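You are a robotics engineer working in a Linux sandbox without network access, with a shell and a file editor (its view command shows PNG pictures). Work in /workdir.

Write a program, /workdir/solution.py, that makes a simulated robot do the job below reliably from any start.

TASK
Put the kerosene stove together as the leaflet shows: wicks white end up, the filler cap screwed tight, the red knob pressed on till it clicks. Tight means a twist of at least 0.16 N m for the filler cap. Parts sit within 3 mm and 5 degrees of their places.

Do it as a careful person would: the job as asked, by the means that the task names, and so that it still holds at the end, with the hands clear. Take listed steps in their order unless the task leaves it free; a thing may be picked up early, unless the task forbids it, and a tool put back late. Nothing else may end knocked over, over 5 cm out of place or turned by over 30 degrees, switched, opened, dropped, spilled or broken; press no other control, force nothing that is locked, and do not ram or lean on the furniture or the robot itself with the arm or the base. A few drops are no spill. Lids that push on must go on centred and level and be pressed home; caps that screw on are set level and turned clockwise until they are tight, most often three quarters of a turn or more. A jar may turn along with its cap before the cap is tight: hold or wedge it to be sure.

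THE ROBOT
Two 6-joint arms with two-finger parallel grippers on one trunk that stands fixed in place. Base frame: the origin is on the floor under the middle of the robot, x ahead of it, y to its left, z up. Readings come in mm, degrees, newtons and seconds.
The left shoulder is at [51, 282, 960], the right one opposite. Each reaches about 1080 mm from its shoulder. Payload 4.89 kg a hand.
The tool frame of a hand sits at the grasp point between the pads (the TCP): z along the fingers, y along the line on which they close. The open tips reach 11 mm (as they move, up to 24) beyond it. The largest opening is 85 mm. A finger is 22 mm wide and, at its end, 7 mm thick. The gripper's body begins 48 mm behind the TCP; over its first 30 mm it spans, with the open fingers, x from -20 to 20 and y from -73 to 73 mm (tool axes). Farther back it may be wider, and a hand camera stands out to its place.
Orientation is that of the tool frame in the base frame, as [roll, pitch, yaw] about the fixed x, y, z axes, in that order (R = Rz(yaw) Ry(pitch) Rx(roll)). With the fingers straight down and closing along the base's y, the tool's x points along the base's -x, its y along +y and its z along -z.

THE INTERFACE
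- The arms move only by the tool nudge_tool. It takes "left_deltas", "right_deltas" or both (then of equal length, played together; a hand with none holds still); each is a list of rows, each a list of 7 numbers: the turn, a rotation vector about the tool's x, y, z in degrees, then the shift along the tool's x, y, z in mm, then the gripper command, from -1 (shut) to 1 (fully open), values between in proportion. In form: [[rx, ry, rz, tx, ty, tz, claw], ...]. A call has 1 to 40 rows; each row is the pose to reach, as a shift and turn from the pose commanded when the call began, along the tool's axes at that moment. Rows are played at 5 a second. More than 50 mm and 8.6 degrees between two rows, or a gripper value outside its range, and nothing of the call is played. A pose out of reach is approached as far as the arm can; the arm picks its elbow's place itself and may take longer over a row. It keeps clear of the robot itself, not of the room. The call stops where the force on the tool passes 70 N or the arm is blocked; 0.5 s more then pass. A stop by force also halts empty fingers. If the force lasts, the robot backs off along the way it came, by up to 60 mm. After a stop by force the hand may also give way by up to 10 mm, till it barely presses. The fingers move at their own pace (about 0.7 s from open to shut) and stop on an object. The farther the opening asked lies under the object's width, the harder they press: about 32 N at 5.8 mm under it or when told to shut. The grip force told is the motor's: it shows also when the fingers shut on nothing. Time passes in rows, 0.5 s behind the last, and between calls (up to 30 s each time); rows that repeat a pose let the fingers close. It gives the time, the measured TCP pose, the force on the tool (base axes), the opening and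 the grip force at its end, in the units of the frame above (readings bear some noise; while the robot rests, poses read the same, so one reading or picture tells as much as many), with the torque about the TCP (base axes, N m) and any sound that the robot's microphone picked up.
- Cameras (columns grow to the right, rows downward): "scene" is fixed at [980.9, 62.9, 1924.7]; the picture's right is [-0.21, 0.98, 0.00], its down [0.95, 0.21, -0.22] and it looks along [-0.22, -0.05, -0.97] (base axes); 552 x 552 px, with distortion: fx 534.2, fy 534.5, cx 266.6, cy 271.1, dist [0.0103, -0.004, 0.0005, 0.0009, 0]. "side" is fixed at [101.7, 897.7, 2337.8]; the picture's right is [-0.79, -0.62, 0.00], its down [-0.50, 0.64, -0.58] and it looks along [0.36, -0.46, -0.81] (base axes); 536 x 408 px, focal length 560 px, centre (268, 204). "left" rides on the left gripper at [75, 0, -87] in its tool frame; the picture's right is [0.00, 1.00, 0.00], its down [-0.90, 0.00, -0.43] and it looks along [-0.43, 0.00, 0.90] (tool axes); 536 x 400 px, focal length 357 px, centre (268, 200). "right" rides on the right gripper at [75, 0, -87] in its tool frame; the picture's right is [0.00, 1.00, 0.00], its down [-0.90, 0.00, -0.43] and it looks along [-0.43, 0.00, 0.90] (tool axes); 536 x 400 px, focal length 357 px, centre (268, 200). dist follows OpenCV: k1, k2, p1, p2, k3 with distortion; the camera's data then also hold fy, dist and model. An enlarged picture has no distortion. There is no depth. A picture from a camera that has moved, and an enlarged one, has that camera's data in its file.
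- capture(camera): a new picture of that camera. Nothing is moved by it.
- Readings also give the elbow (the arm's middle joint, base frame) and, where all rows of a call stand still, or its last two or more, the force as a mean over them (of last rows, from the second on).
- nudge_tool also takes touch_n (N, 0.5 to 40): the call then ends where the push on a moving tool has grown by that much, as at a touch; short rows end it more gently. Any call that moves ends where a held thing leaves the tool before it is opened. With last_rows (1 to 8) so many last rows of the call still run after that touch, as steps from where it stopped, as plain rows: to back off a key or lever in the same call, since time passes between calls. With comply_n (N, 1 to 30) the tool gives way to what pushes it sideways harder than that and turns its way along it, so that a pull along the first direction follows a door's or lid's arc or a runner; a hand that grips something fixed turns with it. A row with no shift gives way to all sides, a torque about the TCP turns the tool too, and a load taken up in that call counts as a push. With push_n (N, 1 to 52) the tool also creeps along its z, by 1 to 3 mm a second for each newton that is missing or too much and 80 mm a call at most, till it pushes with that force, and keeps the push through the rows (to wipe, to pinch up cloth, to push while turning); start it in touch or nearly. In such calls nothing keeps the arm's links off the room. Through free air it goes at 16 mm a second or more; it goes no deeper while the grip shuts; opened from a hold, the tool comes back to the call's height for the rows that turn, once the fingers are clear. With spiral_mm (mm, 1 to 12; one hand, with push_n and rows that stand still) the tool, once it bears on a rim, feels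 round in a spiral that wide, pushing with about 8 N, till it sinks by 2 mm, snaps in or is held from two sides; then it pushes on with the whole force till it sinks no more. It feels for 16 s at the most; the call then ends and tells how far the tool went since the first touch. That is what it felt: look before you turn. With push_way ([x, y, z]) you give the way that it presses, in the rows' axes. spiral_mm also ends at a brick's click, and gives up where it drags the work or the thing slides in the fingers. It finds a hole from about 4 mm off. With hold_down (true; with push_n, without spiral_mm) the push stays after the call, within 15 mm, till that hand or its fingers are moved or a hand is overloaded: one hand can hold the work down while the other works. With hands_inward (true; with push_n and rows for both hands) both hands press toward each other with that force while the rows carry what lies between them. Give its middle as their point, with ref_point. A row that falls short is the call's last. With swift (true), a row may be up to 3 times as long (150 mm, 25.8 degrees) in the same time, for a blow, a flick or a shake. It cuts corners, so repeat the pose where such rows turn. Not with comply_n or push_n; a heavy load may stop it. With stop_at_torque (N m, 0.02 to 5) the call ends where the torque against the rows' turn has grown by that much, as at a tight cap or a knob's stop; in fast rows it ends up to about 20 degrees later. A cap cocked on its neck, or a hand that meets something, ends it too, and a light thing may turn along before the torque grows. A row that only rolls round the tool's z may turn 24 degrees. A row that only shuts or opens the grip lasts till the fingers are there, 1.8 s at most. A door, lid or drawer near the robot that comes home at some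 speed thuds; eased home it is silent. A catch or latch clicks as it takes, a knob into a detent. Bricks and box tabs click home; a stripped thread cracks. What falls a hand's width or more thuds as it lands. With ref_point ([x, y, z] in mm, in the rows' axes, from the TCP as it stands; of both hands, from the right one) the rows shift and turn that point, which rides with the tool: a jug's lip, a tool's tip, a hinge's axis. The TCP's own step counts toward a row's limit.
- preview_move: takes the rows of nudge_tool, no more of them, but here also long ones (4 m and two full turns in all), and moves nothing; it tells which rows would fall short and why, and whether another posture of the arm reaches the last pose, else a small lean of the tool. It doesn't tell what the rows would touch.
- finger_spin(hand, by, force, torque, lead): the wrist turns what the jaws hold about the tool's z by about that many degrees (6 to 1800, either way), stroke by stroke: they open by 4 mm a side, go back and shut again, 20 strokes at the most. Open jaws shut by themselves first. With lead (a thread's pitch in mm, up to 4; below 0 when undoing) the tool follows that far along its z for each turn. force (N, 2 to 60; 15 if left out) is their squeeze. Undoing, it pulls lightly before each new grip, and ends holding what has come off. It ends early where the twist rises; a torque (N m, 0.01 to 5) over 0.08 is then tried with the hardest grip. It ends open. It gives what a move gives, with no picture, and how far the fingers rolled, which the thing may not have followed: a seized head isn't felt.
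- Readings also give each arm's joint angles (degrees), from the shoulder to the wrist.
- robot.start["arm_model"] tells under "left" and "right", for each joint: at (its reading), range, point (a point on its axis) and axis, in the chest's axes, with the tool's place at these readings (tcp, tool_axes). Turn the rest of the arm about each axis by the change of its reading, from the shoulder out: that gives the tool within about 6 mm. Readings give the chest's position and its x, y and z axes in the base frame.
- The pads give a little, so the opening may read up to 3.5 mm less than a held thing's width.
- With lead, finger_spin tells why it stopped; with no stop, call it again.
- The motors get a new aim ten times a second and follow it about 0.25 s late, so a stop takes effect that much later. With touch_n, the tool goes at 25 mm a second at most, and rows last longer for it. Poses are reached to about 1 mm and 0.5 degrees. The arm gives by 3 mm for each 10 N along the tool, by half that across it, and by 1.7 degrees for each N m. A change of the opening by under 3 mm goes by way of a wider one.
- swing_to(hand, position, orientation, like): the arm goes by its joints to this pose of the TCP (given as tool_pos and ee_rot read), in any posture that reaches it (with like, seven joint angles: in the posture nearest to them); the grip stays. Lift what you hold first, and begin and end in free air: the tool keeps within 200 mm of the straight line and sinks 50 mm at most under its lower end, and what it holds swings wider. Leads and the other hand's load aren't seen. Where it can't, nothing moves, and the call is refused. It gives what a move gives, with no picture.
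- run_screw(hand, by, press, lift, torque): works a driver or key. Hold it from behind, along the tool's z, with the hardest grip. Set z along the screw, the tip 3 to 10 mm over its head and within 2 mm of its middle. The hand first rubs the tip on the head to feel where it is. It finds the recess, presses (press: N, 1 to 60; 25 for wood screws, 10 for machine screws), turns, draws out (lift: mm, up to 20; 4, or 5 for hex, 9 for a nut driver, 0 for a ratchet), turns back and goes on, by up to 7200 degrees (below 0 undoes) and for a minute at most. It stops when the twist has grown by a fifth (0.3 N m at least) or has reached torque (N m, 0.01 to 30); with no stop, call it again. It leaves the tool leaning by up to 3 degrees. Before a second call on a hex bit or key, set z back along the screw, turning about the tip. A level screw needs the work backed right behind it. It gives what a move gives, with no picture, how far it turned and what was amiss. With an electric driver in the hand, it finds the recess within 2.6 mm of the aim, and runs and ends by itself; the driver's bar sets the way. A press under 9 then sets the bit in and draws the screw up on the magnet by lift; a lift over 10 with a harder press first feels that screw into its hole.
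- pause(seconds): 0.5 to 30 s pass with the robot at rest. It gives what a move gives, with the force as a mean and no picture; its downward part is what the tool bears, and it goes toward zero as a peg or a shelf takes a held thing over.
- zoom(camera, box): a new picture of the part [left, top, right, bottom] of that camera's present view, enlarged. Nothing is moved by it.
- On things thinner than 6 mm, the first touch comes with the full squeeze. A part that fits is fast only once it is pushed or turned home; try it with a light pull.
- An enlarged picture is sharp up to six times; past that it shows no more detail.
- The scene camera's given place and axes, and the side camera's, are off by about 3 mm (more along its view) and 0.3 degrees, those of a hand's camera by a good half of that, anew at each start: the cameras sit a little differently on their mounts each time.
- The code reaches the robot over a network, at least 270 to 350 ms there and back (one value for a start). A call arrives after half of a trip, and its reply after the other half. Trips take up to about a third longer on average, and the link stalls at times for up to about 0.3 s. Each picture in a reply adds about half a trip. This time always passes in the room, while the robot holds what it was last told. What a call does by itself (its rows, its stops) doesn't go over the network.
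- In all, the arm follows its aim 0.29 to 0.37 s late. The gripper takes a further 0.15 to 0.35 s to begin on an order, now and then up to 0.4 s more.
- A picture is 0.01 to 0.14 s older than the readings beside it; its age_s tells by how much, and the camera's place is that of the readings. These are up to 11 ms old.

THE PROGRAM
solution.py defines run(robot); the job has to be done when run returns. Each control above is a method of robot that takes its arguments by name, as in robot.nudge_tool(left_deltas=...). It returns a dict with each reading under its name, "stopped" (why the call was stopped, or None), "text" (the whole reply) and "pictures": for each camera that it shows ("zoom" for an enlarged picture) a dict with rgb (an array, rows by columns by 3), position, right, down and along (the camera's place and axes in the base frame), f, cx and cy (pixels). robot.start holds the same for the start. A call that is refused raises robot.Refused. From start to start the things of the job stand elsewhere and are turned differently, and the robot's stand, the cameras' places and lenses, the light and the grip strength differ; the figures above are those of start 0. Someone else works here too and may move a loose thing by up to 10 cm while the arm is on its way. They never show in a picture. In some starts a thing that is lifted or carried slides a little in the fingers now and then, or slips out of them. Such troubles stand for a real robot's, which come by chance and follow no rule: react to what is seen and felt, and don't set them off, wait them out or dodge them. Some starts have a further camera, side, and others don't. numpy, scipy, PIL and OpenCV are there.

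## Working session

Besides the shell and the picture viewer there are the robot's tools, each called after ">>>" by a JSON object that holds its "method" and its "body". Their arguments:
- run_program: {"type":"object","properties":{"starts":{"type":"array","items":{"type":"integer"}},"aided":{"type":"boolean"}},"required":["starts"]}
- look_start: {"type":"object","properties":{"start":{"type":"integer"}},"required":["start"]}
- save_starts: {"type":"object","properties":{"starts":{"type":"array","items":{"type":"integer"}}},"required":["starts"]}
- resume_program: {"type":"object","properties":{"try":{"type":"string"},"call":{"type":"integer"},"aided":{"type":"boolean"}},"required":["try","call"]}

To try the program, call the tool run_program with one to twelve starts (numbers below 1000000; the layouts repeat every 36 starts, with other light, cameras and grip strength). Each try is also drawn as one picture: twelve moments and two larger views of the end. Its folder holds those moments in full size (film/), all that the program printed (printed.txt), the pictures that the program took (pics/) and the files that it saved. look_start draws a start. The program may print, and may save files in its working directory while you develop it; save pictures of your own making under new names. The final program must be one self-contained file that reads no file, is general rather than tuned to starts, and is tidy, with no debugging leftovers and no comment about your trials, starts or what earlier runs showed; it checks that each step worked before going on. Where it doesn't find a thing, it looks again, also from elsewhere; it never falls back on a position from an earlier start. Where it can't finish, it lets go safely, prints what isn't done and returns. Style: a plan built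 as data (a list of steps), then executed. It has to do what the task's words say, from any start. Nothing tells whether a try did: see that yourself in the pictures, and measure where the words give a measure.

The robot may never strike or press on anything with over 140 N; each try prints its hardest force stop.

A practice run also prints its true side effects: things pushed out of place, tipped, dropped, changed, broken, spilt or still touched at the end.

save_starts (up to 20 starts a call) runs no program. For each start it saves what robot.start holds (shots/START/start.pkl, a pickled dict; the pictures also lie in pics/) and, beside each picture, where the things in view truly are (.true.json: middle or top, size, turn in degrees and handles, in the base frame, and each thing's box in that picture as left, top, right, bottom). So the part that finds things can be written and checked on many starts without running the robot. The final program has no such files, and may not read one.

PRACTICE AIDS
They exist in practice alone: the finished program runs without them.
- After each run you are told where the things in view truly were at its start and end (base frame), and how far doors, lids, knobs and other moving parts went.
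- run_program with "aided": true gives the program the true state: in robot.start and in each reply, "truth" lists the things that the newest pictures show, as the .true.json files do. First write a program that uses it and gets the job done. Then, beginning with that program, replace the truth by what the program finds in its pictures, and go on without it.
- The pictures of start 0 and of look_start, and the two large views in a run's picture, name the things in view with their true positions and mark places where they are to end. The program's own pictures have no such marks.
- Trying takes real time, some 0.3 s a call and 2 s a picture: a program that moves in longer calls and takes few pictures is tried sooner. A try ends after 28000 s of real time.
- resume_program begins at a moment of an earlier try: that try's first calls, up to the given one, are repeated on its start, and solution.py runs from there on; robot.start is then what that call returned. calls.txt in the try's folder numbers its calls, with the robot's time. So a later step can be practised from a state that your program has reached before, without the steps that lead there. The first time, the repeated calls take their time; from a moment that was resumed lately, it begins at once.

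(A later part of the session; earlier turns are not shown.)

>>> {"method": "run_program", "body": {"starts": [252,254,259,260,261,262,263,264,265,266,267,268]}}

```text
start 252: the program ran to its end; ended at 1346 s after 588 calls; force stops 0; side effects: none; picture: runs/048_start252/film.png
truly, at the start (base frame, mm): stove tank middle [841.0, 45.0, 794.0], turned -93.0 degrees; wick middle [658.0, -181.0, 766.0], turned -93.0 degrees; wick middle [657.0, -217.0, 766.0], turned -93.0 degrees; wick middle [655.0, -253.0, 766.0], turned -93.0 degrees; wick middle [653.0, -288.0, 766.0], turned -93.0 degrees; wick middle [696.0, -182.0, 766.0], turned -93.0 degrees; wick middle [695.0, -218.0, 766.0], turned -93.0 degrees; wick middle [693.0, -254.0, 766.0], turned -93.0 degrees; wick middle [691.0, -290.0, 766.0], turned -93.0 degrees; inner chimney middle [788.0, -356.0, 777.0], turned 46.0 degrees; outer chimney middle [955.0, -352.0, 787.0], turned -153.0 degrees; heat shield middle [948.0, -183.0, 795.0], turned -88.0 degrees; flame spreader middle [784.0, -260.0, 753.0], turned -93.0 degrees; stove post middle [674.0, 434.0, 818.0], turned -93.0 degrees; stove post middle [672.0, 388.0, 818.0], turned -93.0 degrees; stove post middle [670.0, 342.0, 818.0], turned -93.0 degrees
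truly, at the end (base frame, mm): stove tank middle [812.0, 8.0, 794.0], turned -92.0 degrees; wick middle [776.0, -6.0, 846.0], turned -122.0 degrees; wick middle [796.0, -28.0, 846.0], turned -167.0 degrees; wick middle [848.0, 22.0, 846.0], turned 9.0 degrees; wick middle [828.0, 43.0, 846.0], turned -162.0 degrees; inner chimney middle [812.0, 7.0, 877.0], turned 66.0 degrees; outer chimney middle [812.0, 9.0, 872.0], turned -135.0 degrees; heat shield middle [813.0, 7.0, 870.0], turned -60.0 degrees; flame spreader middle [813.0, 7.0, 920.0], turned -74.0 degrees; stove post middle [742.0, 82.0, 888.0], turned -112.0 degrees; stove post middle [887.0, 78.0, 888.0], turned -112.0 degrees; stove post middle [883.0, -67.0, 888.0], turned -121.0 degrees; stove post middle [738.0, -63.0, 888.0], turned -103.0 degrees; pan support middle [813.0, 8.0, 961.0], turned -92.0 degrees; filler cap middle [815.0, 109.0, 826.0], turned -143.0 degrees; wick knob middle [712.0, 11.0, 831.0], turned 23.0 degrees
bring the tank within reach: the tank is not where it was expected #15
put wick 2 in: the wick slipped out of the fingers #63
found wick on None [ 676 -186  778] lean 0 to -20  #93
set the inner chimney on: the inner chimney slipped out of the fingers #146
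put post 4 in: the post slipped out of the fingers #211
found post on post block [675 433 817] lean 0 to -11  #219
The stove is put together. #232
END 872s real #232

start 254: the program ran to its end; ended at 1402 s after 584 calls; force stops 0; side effects: none; picture: runs/048_start254/film.png
truly, at the start (base frame, mm): stove tank middle [871.0, -9.0, 794.0], turned -88.0 degrees; wick middle [742.0, -190.0, 766.0], turned -93.0 degrees; wick middle [740.0, -226.0, 766.0], turned -93.0 degrees; wick middle [739.0, -262.0, 766.0], turned -93.0 degrees; wick middle [737.0, -298.0, 766.0], turned -93.0 degrees; wick middle [780.0, -192.0, 766.0], turned -93.0 degrees; wick middle [778.0, -228.0, 766.0], turned -93.0 degrees; wick middle [776.0, -264.0, 766.0], turned -93.0 degrees; wick middle [775.0, -300.0, 766.0], turned -93.0 degrees; inner chimney middle [869.0, -467.0, 777.0], turned 122.0 degrees; outer chimney middle [1066.0, -461.0, 787.0], turned -163.0 degrees; heat shield middle [978.0, -251.0, 795.0], turned -85.0 degrees; flame spreader middle [850.0, -265.0, 753.0], turned -89.0 degrees; stove post middle [723.0, 396.0, 818.0], turned -90.0 degrees; stove post middle [723.0, 350.0, 818.0], turned -90.0 degrees; stove post middle [722.0, 304.0, 818.0], turned -90.0 degrees
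truly, at the end (base frame, mm): stove tank middle [827.0, -9.0, 794.0], turned -88.0 degrees; wick middle [791.0, -25.0, 846.0], turned -121.0 degrees; wick middle [813.0, -45.0, 846.0], turned -158.0 degrees; wick middle [863.0, 7.0, 846.0], turned -78.0 degrees; wick middle [841.0, 27.0, 846.0], turned -148.0 degrees; inner chimney middle [827.0, -9.0, 877.0], turned 155.0 degrees; outer chimney middle [827.0, -8.0, 872.0], turned 115.0 degrees; heat shield middle [827.0, -9.0, 870.0], turned -75.0 degrees; flame spreader middle [828.0, -10.0, 920.0], turned -55.0 degrees; stove post middle [752.0, 61.0, 888.0], turned -118.0 degrees; stove post middle [896.0, 66.0, 888.0], turned -118.0 degrees; stove post middle [901.0, -79.0, 888.0], turned -107.0 degrees; stove post middle [757.0, -84.0, 888.0], turned -118.0 degrees; pan support middle [827.0, -9.0, 961.0], turned 2.0 degrees; filler cap middle [823.0, 92.0, 826.0], turned 43.0 degrees; wick knob middle [726.0, -12.0, 831.0], turned -74.0 degrees
set the flame spreader on: the flame spreader slipped out of the fingers #103
set the outer chimney on: the outer chimney slipped out of the fingers #120
found outer chimney on None [1070 -594  793] lean 90 to 92  #145
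put on None [910.8 -594.8 740.0 lean 0.0 yaw 179.7] #151
The stove is put together. #212
END 904s real #212

start 259: the program ran to its end; ended at 1128 s after 483 calls; force stops 0; side effects: none; picture: runs/048_start259/film.png
truly, at the start (base frame, mm): stove tank middle [882.0, 119.0, 794.0], turned -98.0 degrees; wick middle [711.0, -90.0, 766.0], turned -74.0 degrees; wick middle [721.0, -124.0, 766.0], turned -74.0 degrees; wick middle [731.0, -159.0, 766.0], turned -74.0 degrees; wick middle [741.0, -194.0, 766.0], turned -74.0 degrees; wick middle [747.0, -79.0, 766.0], turned -74.0 degrees; wick middle [757.0, -114.0, 766.0], turned -74.0 degrees; wick middle [767.0, -148.0, 766.0], turned -74.0 degrees; wick middle [777.0, -183.0, 766.0], turned -74.0 degrees; inner chimney middle [825.0, -276.0, 777.0], turned -122.0 degrees; outer chimney middle [996.0, -299.0, 787.0], turned -5.0 degrees; heat shield middle [923.0, -130.0, 795.0], turned -100.0 degrees; flame spreader middle [697.0, -307.0, 753.0], turned -77.0 degrees; stove post middle [686.0, 403.0, 818.0], turned -97.0 degrees; stove post middle [681.0, 358.0, 818.0], turned -97.0 degrees; stove post middle [675.0, 312.0, 818.0], turned -97.0 degrees
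truly, at the end (base frame, mm): stove tank middle [782.0, 104.0, 794.0], turned -97.0 degrees; wick middle [817.0, 85.0, 846.0], turned -25.0 degrees; wick middle [793.0, 67.0, 846.0], turned -56.0 degrees; wick middle [772.0, 142.0, 846.0], turned -26.0 degrees; wick middle [749.0, 123.0, 846.0], turned -26.0 degrees; inner chimney middle [782.0, 105.0, 877.0], turned -100.0 degrees; outer chimney middle [782.0, 105.0, 872.0], turned 29.0 degrees; heat shield middle [782.0, 103.0, 870.0], turned -86.0 degrees; flame spreader middle [782.0, 106.0, 920.0], turned -54.0 degrees; stove post middle [719.0, 185.0, 888.0], turned -116.0 degrees; stove post middle [863.0, 167.0, 888.0], turned -107.0 degrees; stove post middle [845.0, 24.0, 888.0], turned -117.0 degrees; stove post middle [702.0, 41.0, 888.0], turned -117.0 degrees; pan support middle [782.0, 103.0, 961.0], turned -7.0 degrees; filler cap middle [795.0, 204.0, 826.0], turned -161.0 degrees; wick knob middle [682.0, 116.0, 831.0], turned 0.0 degrees
put wick 2 in: the flame spreader seems to have been moved #50
The stove is put together. #177
END 674s real #177

start 260: the program ran to its end; ended at 1088 s after 460 calls; force stops 0; side effects: none; picture: runs/048_start260/film.png
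truly, at the start (base frame, mm): stove tank middle [931.0, 171.0, 794.0], turned 179.0 degrees; wick middle [711.0, -140.0, 766.0], turned -64.0 degrees; wick middle [726.0, -173.0, 766.0], turned -64.0 degrees; wick middle [742.0, -205.0, 766.0], turned -64.0 degrees; wick middle [757.0, -237.0, 766.0], turned -64.0 degrees; wick middle [745.0, -124.0, 766.0], turned -64.0 degrees; wick middle [761.0, -156.0, 766.0], turned -64.0 degrees; wick middle [776.0, -189.0, 766.0], turned -64.0 degrees; wick middle [792.0, -221.0, 766.0], turned -64.0 degrees; inner chimney middle [774.0, -318.0, 777.0], turned -68.0 degrees; outer chimney middle [982.0, -316.0, 787.0], turned -152.0 degrees; heat shield middle [989.0, -108.0, 795.0], turned 15.0 degrees; flame spreader middle [679.0, -362.0, 753.0], turned 112.0 degrees; stove post middle [695.0, 557.0, 818.0], turned -94.0 degrees; stove post middle [692.0, 511.0, 818.0], turned -94.0 degrees; stove post middle [688.0, 465.0, 818.0], turned -94.0 degrees
truly, at the end (base frame, mm): stove tank middle [805.0, 53.0, 794.0], turned -141.0 degrees; wick middle [817.0, 16.0, 846.0], turned -21.0 degrees; wick middle [786.0, 19.0, 846.0], turned -52.0 degrees; wick middle [824.0, 88.0, 846.0], turned -92.0 degrees; wick middle [794.0, 91.0, 846.0], turned -52.0 degrees; inner chimney middle [805.0, 53.0, 877.0], turned -49.0 degrees; outer chimney middle [805.0, 55.0, 872.0], turned -123.0 degrees; heat shield middle [806.0, 54.0, 870.0], turned 34.0 degrees; flame spreader middle [805.0, 54.0, 920.0], turned 141.0 degrees; stove post middle [816.0, 155.0, 888.0], turned -131.0 degrees; stove post middle [907.0, 43.0, 888.0], turned -131.0 degrees; stove post middle [795.0, -48.0, 888.0], turned -130.0 degrees; stove post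 middle [704.0, 64.0, 888.0], turned -121.0 degrees; pan support middle [805.0, 54.0, 961.0], turned 129.0 degrees; wick knob middle [742.0, 132.0, 831.0], turned 141.0 degrees; post block middle [690.0, 488.0, 755.0], turned -94.0 degrees
The stove is put together. #162
END 648s real #162

start 261: the program ran to its end; ended at 1152 s after 495 calls; force stops 0; side effects: none; picture: runs/048_start261/film.png
truly, at the start (base frame, mm): stove tank middle [854.0, 89.0, 794.0], turned -91.0 degrees; wick middle [719.0, -79.0, 766.0], turned -104.0 degrees; wick middle [710.0, -114.0, 766.0], turned -104.0 degrees; wick middle [701.0, -149.0, 766.0], turned -104.0 degrees; wick middle [692.0, -184.0, 766.0], turned -104.0 degrees; wick middle [756.0, -89.0, 766.0], turned -104.0 degrees; wick middle [747.0, -123.0, 766.0], turned -104.0 degrees; wick middle [738.0, -158.0, 766.0], turned -104.0 degrees; wick middle [729.0, -193.0, 766.0], turned -104.0 degrees; inner chimney middle [652.0, -294.0, 777.0], turned 28.0 degrees; outer chimney middle [833.0, -417.0, 787.0], turned -68.0 degrees; heat shield middle [941.0, -171.0, 795.0], turned -77.0 degrees; flame spreader middle [774.0, -278.0, 753.0], turned -114.0 degrees; stove post middle [675.0, 462.0, 818.0], turned -88.0 degrees; stove post middle [676.0, 416.0, 818.0], turned -88.0 degrees; stove post middle [678.0, 370.0, 818.0], turned -88.0 degrees
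truly, at the end (base frame, mm): stove tank middle [745.0, 112.0, 794.0], turned -90.0 degrees; wick middle [709.0, 97.0, 846.0], turned -111.0 degrees; wick middle [730.0, 77.0, 846.0], turned -59.0 degrees; wick middle [759.0, 76.0, 846.0], turned -110.0 degrees; wick middle [781.0, 98.0, 846.0], turned -79.0 degrees; wick middle [781.0, 127.0, 846.0], turned -81.0 degrees; wick middle [760.0, 148.0, 846.0], turned -46.0 degrees; wick middle [730.0, 148.0, 846.0], turned -111.0 degrees; wick middle [709.0, 127.0, 846.0], turned -49.0 degrees; inner chimney middle [744.0, 112.0, 877.0], turned 58.0 degrees; outer chimney middle [745.0, 114.0, 872.0], turned -28.0 degrees; heat shield middle [745.0, 113.0, 870.0], turned -47.0 degrees; flame spreader middle [745.0, 112.0, 920.0], turned -84.0 degrees; stove post middle [673.0, 185.0, 888.0], turned -115.0 degrees; stove post middle [818.0, 185.0, 888.0], turned -109.0 degrees; stove post middle [817.0, 40.0, 888.0], turned -121.0 degrees
press the red knob on: the red knob slipped out of the fingers #24
The stove is put together. #176
END 689s real #176

start 262: the program ran to its end; ended at 1009 s after 451 calls; force stops 0; side effects: none; picture: runs/048_start262/film.png
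truly, at the start (base frame, mm): stove tank middle [835.0, -44.0, 794.0], turned -98.0 degrees; wick middle [653.0, -257.0, 766.0], turned -80.0 degrees; wick middle [659.0, -292.0, 766.0], turned -80.0 degrees; wick middle [666.0, -328.0, 766.0], turned -80.0 degrees; wick middle [672.0, -363.0, 766.0], turned -80.0 degrees; wick middle [690.0, -250.0, 766.0], turned -80.0 degrees; wick middle [696.0, -285.0, 766.0], turned -80.0 degrees; wick middle [703.0, -321.0, 766.0], turned -80.0 degrees; wick middle [709.0, -356.0, 766.0], turned -80.0 degrees; inner chimney middle [823.0, -404.0, 777.0], turned 109.0 degrees; outer chimney middle [953.0, -496.0, 787.0], turned -84.0 degrees; heat shield middle [956.0, -304.0, 795.0], turned -91.0 degrees; flame spreader middle [821.0, -245.0, 753.0], turned 164.0 degrees; stove post middle [692.0, 320.0, 818.0], turned -89.0 degrees; stove post middle [692.0, 274.0, 818.0], turned -89.0 degrees; stove post middle [693.0, 228.0, 818.0], turned -89.0 degrees
truly, at the end (base frame, mm): stove tank middle [804.0, -23.0, 794.0], turned -99.0 degrees; wick middle [766.0, -32.0, 846.0], turned -18.0 degrees; wick middle [784.0, -56.0, 846.0], turned -59.0 degrees; wick middle [842.0, -14.0, 846.0], turned -19.0 degrees; wick middle [825.0, 10.0, 846.0], turned -69.0 degrees; inner chimney middle [804.0, -23.0, 877.0], turned 141.0 degrees; outer chimney middle [804.0, -23.0, 872.0], turned -13.0 degrees; heat shield middle [805.0, -23.0, 870.0], turned -70.0 degrees; flame spreader middle [805.0, -23.0, 920.0], turned -174.0 degrees; stove post middle [745.0, 59.0, 888.0], turned -109.0 degrees; stove post middle [887.0, 37.0, 888.0], turned -109.0 degrees; stove post middle [864.0, -106.0, 888.0], turned -109.0 degrees;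 stove post middle [722.0, -84.0, 888.0], turned -108.0 degrees; pan support middle [804.0, -23.0, 961.0], turned 171.0 degrees; filler cap middle [820.0, 76.0, 826.0], turned 14.0 degrees; wick knob middle [705.0, -8.0, 831.0], turned 92.0 degrees
The stove is put together. #161
END 627s real #161

start 263: the program ran to its end; ended at 1145 s after 483 calls; force stops 0; side effects: none; picture: runs/048_start263/film.png
truly, at the start (base frame, mm): stove tank middle [900.0, 50.0, 794.0], turned -90.0 degrees; wick middle [735.0, -175.0, 766.0], turned -81.0 degrees; wick middle [741.0, -211.0, 766.0], turned -81.0 degrees; wick middle [747.0, -246.0, 766.0], turned -81.0 degrees; wick middle [752.0, -282.0, 766.0], turned -81.0 degrees; wick middle [773.0, -169.0, 766.0], turned -81.0 degrees; wick middle [779.0, -205.0, 766.0], turned -81.0 degrees; wick middle [784.0, -240.0, 766.0], turned -81.0 degrees; wick middle [790.0, -276.0, 766.0], turned -81.0 degrees; inner chimney middle [876.0, -309.0, 777.0], turned -70.0 degrees; outer chimney middle [1019.0, -370.0, 787.0], turned 10.0 degrees; heat shield middle [1046.0, -194.0, 795.0], turned -86.0 degrees; flame spreader middle [721.0, -93.0, 753.0], turned -102.0 degrees; stove post middle [724.0, 407.0, 818.0], turned -95.0 degrees; stove post middle [720.0, 362.0, 818.0], turned -95.0 degrees; stove post middle [716.0, 316.0, 818.0], turned -95.0 degrees
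truly, at the end (base frame, mm): stove tank middle [794.0, 87.0, 794.0], turned -71.0 degrees; wick middle [765.0, 61.0, 846.0], turned -62.0 degrees; wick middle [791.0, 48.0, 846.0], turned -31.0 degrees; wick middle [823.0, 112.0, 846.0], turned 1.0 degrees; wick middle [797.0, 126.0, 846.0], turned -29.0 degrees; inner chimney middle [794.0, 86.0, 877.0], turned -42.0 degrees; outer chimney middle [794.0, 88.0, 872.0], turned 41.0 degrees; heat shield middle [795.0, 87.0, 870.0], turned -57.0 degrees; flame spreader middle [794.0, 85.0, 920.0], turned -83.0 degrees; stove post middle [702.0, 132.0, 888.0], turned -121.0 degrees; stove post middle [840.0, 178.0, 888.0], turned -112.0 degrees; stove post middle [885.0, 42.0, 888.0], turned -112.0 degrees; stove post middle [748.0, -4.0, 888.0], turned -113.0 degrees; pan support middle [795.0, 87.0, 961.0], turned -161.0 degrees; filler cap middle [762.0, 183.0, 826.0], turned 109.0 degrees; wick knob middle [698.0, 55.0, 831.0], turned 81.0 degrees
The stove is put together. #167
END 662s real #167

start 264: the program ran to its end; ended at 1121 s after 489 calls; force stops 0; side effects: none; picture: runs/048_start264/film.png
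truly, at the start (base frame, mm): stove tank middle [880.0, 42.0, 794.0], turned -87.0 degrees; wick middle [671.0, -151.0, 766.0], turned -79.0 degrees; wick middle [678.0, -186.0, 766.0], turned -79.0 degrees; wick middle [685.0, -222.0, 766.0], turned -79.0 degrees; wick middle [691.0, -257.0, 766.0], turned -79.0 degrees; wick middle [708.0, -144.0, 766.0], turned -79.0 degrees; wick middle [715.0, -179.0, 766.0], turned -79.0 degrees; wick middle [722.0, -214.0, 766.0], turned -79.0 degrees; wick middle [729.0, -250.0, 766.0], turned -79.0 degrees; inner chimney middle [780.0, -467.0, 777.0], turned 101.0 degrees; outer chimney middle [996.0, -366.0, 787.0], turned 79.0 degrees; heat shield middle [910.0, -182.0, 795.0], turned -90.0 degrees; flame spreader middle [811.0, -347.0, 753.0], turned -171.0 degrees; stove post middle [675.0, 470.0, 818.0], turned -93.0 degrees; stove post middle [672.0, 424.0, 818.0], turned -93.0 degrees; stove post middle [670.0, 379.0, 818.0], turned -93.0 degrees
truly, at the end (base frame, mm): stove tank middle [804.0, 27.0, 794.0], turned -87.0 degrees; wick middle [769.0, 10.0, 846.0], turned -67.0 degrees; wick middle [791.0, -10.0, 846.0], turned -55.0 degrees; wick middle [839.0, 44.0, 846.0], turned -8.0 degrees; wick middle [817.0, 64.0, 846.0], turned -67.0 degrees; inner chimney middle [803.0, 28.0, 877.0], turned 134.0 degrees; outer chimney middle [805.0, 27.0, 872.0], turned 112.0 degrees; heat shield middle [804.0, 28.0, 870.0], turned -57.0 degrees; flame spreader middle [803.0, 28.0, 920.0], turned -146.0 degrees; stove post middle [728.0, 95.0, 888.0], turned -126.0 degrees; stove post middle [872.0, 103.0, 888.0], turned -119.0 degrees; stove post middle [880.0, -41.0, 888.0], turned -119.0 degrees; stove post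 middle [736.0, -49.0, 888.0], turned -128.0 degrees; pan support middle [804.0, 27.0, 961.0], turned -177.0 degrees; filler cap middle [798.0, 128.0, 826.0], turned 161.0 degrees; wick knob middle [703.0, 21.0, 831.0], turned 42.0 degrees
The stove is put together. #166
END 683s real #166

start 265: the program ran to its end; ended at 1112 s after 493 calls; force stops 0; side effects: none; picture: runs/048_start265/film.png
truly, at the start (base frame, mm): stove tank middle [882.0, -5.0, 794.0], turned 88.0 degrees; wick middle [671.0, -136.0, 766.0], turned -85.0 degrees; wick middle [674.0, -172.0, 766.0], turned -85.0 degrees; wick middle [677.0, -208.0, 766.0], turned -85.0 degrees; wick middle [680.0, -244.0, 766.0], turned -85.0 degrees; wick middle [709.0, -133.0, 766.0], turned -85.0 degrees; wick middle [712.0, -169.0, 766.0], turned -85.0 degrees; wick middle [715.0, -205.0, 766.0], turned -85.0 degrees; wick middle [718.0, -241.0, 766.0], turned -85.0 degrees; inner chimney middle [811.0, -462.0, 777.0], turned -78.0 degrees; outer chimney middle [966.0, -455.0, 787.0], turned 175.0 degrees; heat shield middle [989.0, -240.0, 795.0], turned 96.0 degrees; flame spreader middle [845.0, -340.0, 753.0], turned 119.0 degrees; stove post middle [676.0, 383.0, 818.0], turned -93.0 degrees; stove post middle [673.0, 337.0, 818.0], turned -93.0 degrees; stove post middle [671.0, 291.0, 818.0], turned -93.0 degrees
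truly, at the end (base frame, mm): stove tank middle [807.0, 16.0, 794.0], turned 87.0 degrees; wick middle [843.0, 30.0, 846.0], turned -53.0 degrees; wick middle [823.0, 52.0, 846.0], turned -62.0 degrees; wick middle [771.0, 2.0, 846.0], turned -32.0 degrees; wick middle [772.0, 33.0, 846.0], turned -113.0 degrees; wick middle [790.0, -20.0, 846.0], turned -59.0 degrees; inner chimney middle [807.0, 16.0, 877.0], turned -57.0 degrees; outer chimney middle [807.0, 17.0, 872.0], turned -147.0 degrees; heat shield middle [806.0, 16.0, 870.0], turned 122.0 degrees; flame spreader middle [806.0, 17.0, 920.0], turned 131.0 degrees; stove post middle [876.0, -59.0, 888.0], turned -128.0 degrees; stove post middle [732.0, -53.0, 888.0], turned -122.0 degrees; stove post middle [738.0, 91.0, 888.0], turned -103.0 degrees; stove post middle [882.0, 85.0, 888.0], turned -111.0 degrees; pan support middle [807.0, 15.0, 961.0], turned -92.0 degrees; filler cap middle [803.0, -85.0, 826.0], turned -162.0 degrees
put post 4 in: the post slipped out of the fingers #148
found post on post block [675 383 817] lean 0 to 18  #156
The stove is put together. #169
END 653s real #169

start 266: the program ran to its end; ended at 1107 s after 465 calls; force stops 0; side effects: none; picture: runs/048_start266/film.png
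truly, at the start (base frame, mm): stove tank middle [930.0, 47.0, 794.0], turned -92.0 degrees; wick middle [710.0, -128.0, 766.0], turned -83.0 degrees; wick middle [714.0, -164.0, 766.0], turned -83.0 degrees; wick middle [719.0, -200.0, 766.0], turned -83.0 degrees; wick middle [723.0, -235.0, 766.0], turned -83.0 degrees; wick middle [747.0, -123.0, 766.0], turned -83.0 degrees; wick middle [752.0, -159.0, 766.0], turned -83.0 degrees; wick middle [756.0, -195.0, 766.0], turned -83.0 degrees; wick middle [761.0, -231.0, 766.0], turned -83.0 degrees; inner chimney middle [805.0, -451.0, 777.0], turned -112.0 degrees; outer chimney middle [965.0, -434.0, 787.0], turned 9.0 degrees; heat shield middle [1029.0, -232.0, 795.0], turned -2.0 degrees; flame spreader middle [867.0, -250.0, 753.0], turned -32.0 degrees; stove post middle [746.0, 448.0, 818.0], turned -92.0 degrees; stove post middle [744.0, 402.0, 818.0], turned -92.0 degrees; stove post middle [742.0, 356.0, 818.0], turned -92.0 degrees
truly, at the end (base frame, mm): stove tank middle [794.0, 57.0, 794.0], turned -73.0 degrees; wick middle [763.0, 32.0, 846.0], turned -113.0 degrees; wick middle [790.0, 18.0, 846.0], turned -144.0 degrees; wick middle [824.0, 81.0, 846.0], turned -13.0 degrees; wick middle [797.0, 95.0, 846.0], turned -63.0 degrees; inner chimney middle [793.0, 57.0, 877.0], turned -75.0 degrees; outer chimney middle [793.0, 58.0, 872.0], turned 47.0 degrees; heat shield middle [794.0, 58.0, 870.0], turned 34.0 degrees; flame spreader middle [792.0, 57.0, 920.0], turned -5.0 degrees; stove post middle [704.0, 105.0, 888.0], turned -122.0 degrees; stove post middle [842.0, 147.0, 888.0], turned -114.0 degrees; stove post middle [884.0, 9.0, 888.0], turned -123.0 degrees; stove post middle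 [746.0, -33.0, 888.0], turned -113.0 degrees; pan support middle [794.0, 57.0, 961.0], turned -73.0 degrees; filler cap middle [764.0, 153.0, 826.0], turned -100.0 degrees; wick knob middle [697.0, 27.0, 831.0], turned 62.0 degrees
The stove is put together. #163
END 659s real #163

start 267: the program ran to its end; ended at 1055 s after 479 calls; force stops 0; side effects: none; picture: runs/048_start267/film.png
truly, at the start (base frame, mm): stove tank middle [864.0, 49.0, 794.0], turned -178.0 degrees; wick middle [659.0, -128.0, 766.0], turned -95.0 degrees; wick middle [655.0, -164.0, 766.0], turned -95.0 degrees; wick middle [652.0, -200.0, 766.0], turned -95.0 degrees; wick middle [649.0, -236.0, 766.0], turned -95.0 degrees; wick middle [696.0, -132.0, 766.0], turned -95.0 degrees; wick middle [693.0, -168.0, 766.0], turned -95.0 degrees; wick middle [690.0, -204.0, 766.0], turned -95.0 degrees; wick middle [686.0, -239.0, 766.0], turned -95.0 degrees; inner chimney middle [792.0, -171.0, 777.0], turned -72.0 degrees; outer chimney middle [1128.0, -305.0, 787.0], turned 146.0 degrees; heat shield middle [960.0, -179.0, 795.0], turned -91.0 degrees; flame spreader middle [782.0, -332.0, 753.0], turned -71.0 degrees; stove post middle [688.0, 504.0, 818.0], turned -93.0 degrees; stove post middle [685.0, 458.0, 818.0], turned -93.0 degrees; stove post middle [683.0, 412.0, 818.0], turned -93.0 degrees
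truly, at the end (base frame, mm): stove tank middle [760.0, 43.0, 794.0], turned -131.0 degrees; wick middle [723.0, 55.0, 846.0], turned -114.0 degrees; wick middle [724.0, 25.0, 846.0], turned -71.0 degrees; wick middle [748.0, 6.0, 846.0], turned -151.0 degrees; wick middle [797.0, 30.0, 846.0], turned -121.0 degrees; wick middle [795.0, 60.0, 846.0], turned -72.0 degrees; wick middle [772.0, 79.0, 846.0], turned -151.0 degrees; inner chimney middle [759.0, 43.0, 877.0], turned -52.0 degrees; outer chimney middle [759.0, 43.0, 872.0], turned 179.0 degrees; heat shield middle [760.0, 43.0, 870.0], turned -42.0 degrees; flame spreader middle [758.0, 43.0, 920.0], turned -42.0 degrees; stove post middle [753.0, 144.0, 888.0], turned -120.0 degrees; stove post middle [862.0, 50.0, 888.0], turned -127.0 degrees; stove post middle [767.0, -59.0, 888.0], turned -131.0 degrees; stove post middle [658.0, 35.0, 888.0], turned -121.0 degrees; pan support middle [759.0, 43.0, 961.0], turned 139.0 degrees
put on None [935.5 -376.6 740.0 lean 0.0 yaw 0.0] #113
The stove is put together. #169
END 666s real #169

start 268: the program ran to its end; ended at 1095 s after 477 calls; force stops 0; side effects: none; picture: runs/048_start268/film.png
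truly, at the start (base frame, mm): stove tank middle [873.0, 34.0, 794.0], turned -91.0 degrees; wick middle [737.0, -131.0, 766.0], turned -88.0 degrees; wick middle [738.0, -167.0, 766.0], turned -88.0 degrees; wick middle [740.0, -203.0, 766.0], turned -88.0 degrees; wick middle [741.0, -239.0, 766.0], turned -88.0 degrees; wick middle [775.0, -129.0, 766.0], turned -88.0 degrees; wick middle [776.0, -165.0, 766.0], turned -88.0 degrees; wick middle [778.0, -201.0, 766.0], turned -88.0 degrees; wick middle [779.0, -237.0, 766.0], turned -88.0 degrees; inner chimney middle [851.0, -474.0, 777.0], turned 120.0 degrees; outer chimney middle [1131.0, -344.0, 787.0], turned 80.0 degrees; heat shield middle [939.0, -230.0, 795.0], turned -89.0 degrees; flame spreader middle [798.0, -355.0, 753.0], turned -85.0 degrees; stove post middle [683.0, 394.0, 818.0], turned -89.0 degrees; stove post middle [684.0, 348.0, 818.0], turned -89.0 degrees; stove post middle [685.0, 302.0, 818.0], turned -89.0 degrees
truly, at the end (base frame, mm): stove tank middle [773.0, 64.0, 794.0], turned -91.0 degrees; wick middle [737.0, 50.0, 846.0], turned -111.0 degrees; wick middle [757.0, 28.0, 846.0], turned -70.0 degrees; wick middle [787.0, 28.0, 846.0], turned -121.0 degrees; wick middle [808.0, 48.0, 846.0], turned -71.0 degrees; wick middle [809.0, 78.0, 846.0], turned -81.0 degrees; wick middle [788.0, 99.0, 846.0], turned -167.0 degrees; wick middle [759.0, 100.0, 846.0], turned -112.0 degrees; wick middle [737.0, 79.0, 846.0], turned -31.0 degrees; inner chimney middle [773.0, 65.0, 877.0], turned 159.0 degrees; outer chimney middle [773.0, 64.0, 872.0], turned 110.0 degrees; heat shield middle [774.0, 63.0, 870.0], turned -71.0 degrees; flame spreader middle [772.0, 66.0, 920.0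], turned -46.0 degrees; stove post middle [702.0, 137.0, 888.0], turned -112.0 degrees; stove post middle [846.0, 135.0, 888.0], turned -101.0 degrees; stove post middle [843.0, -9.0, 888.0], turned -110.0 degrees
put on None [937.1 -419.5 740.0 lean 0.0 yaw 0.0] #114
The stove is put together. #166
END 674s real #166
```

```bash
cd /workdir && ls && cat build.sh && wc -l src/* && ls old && ls runs 2>/dev/null | tail -5
```

```text
build.sh
dev
mont.py
old
pics
runs
shots
show_truth.py
solution.py
src
start0
#!/bin/bash
cd /workdir; cat src/p[1-5]_*.py > solution.py
[ "$1" = final ] || cat dev/hook.py $2 >> solution.py
python -c "import ast;ast.parse(open('solution.py').read())" && wc -l solution.py
   461 src/p1_parts.py
   409 src/p2_sight.py
   367 src/p3_arm.py
   338 src/p4_bench.py
   585 src/p5_job.py
  2160 total
hook_v1.py
solution_044.py
src_v1
src_v2
src_v3
src_v4
src_v5
src_v6
src_v7
048_start264
048_start265
048_start266
048_start267
048_start268
```

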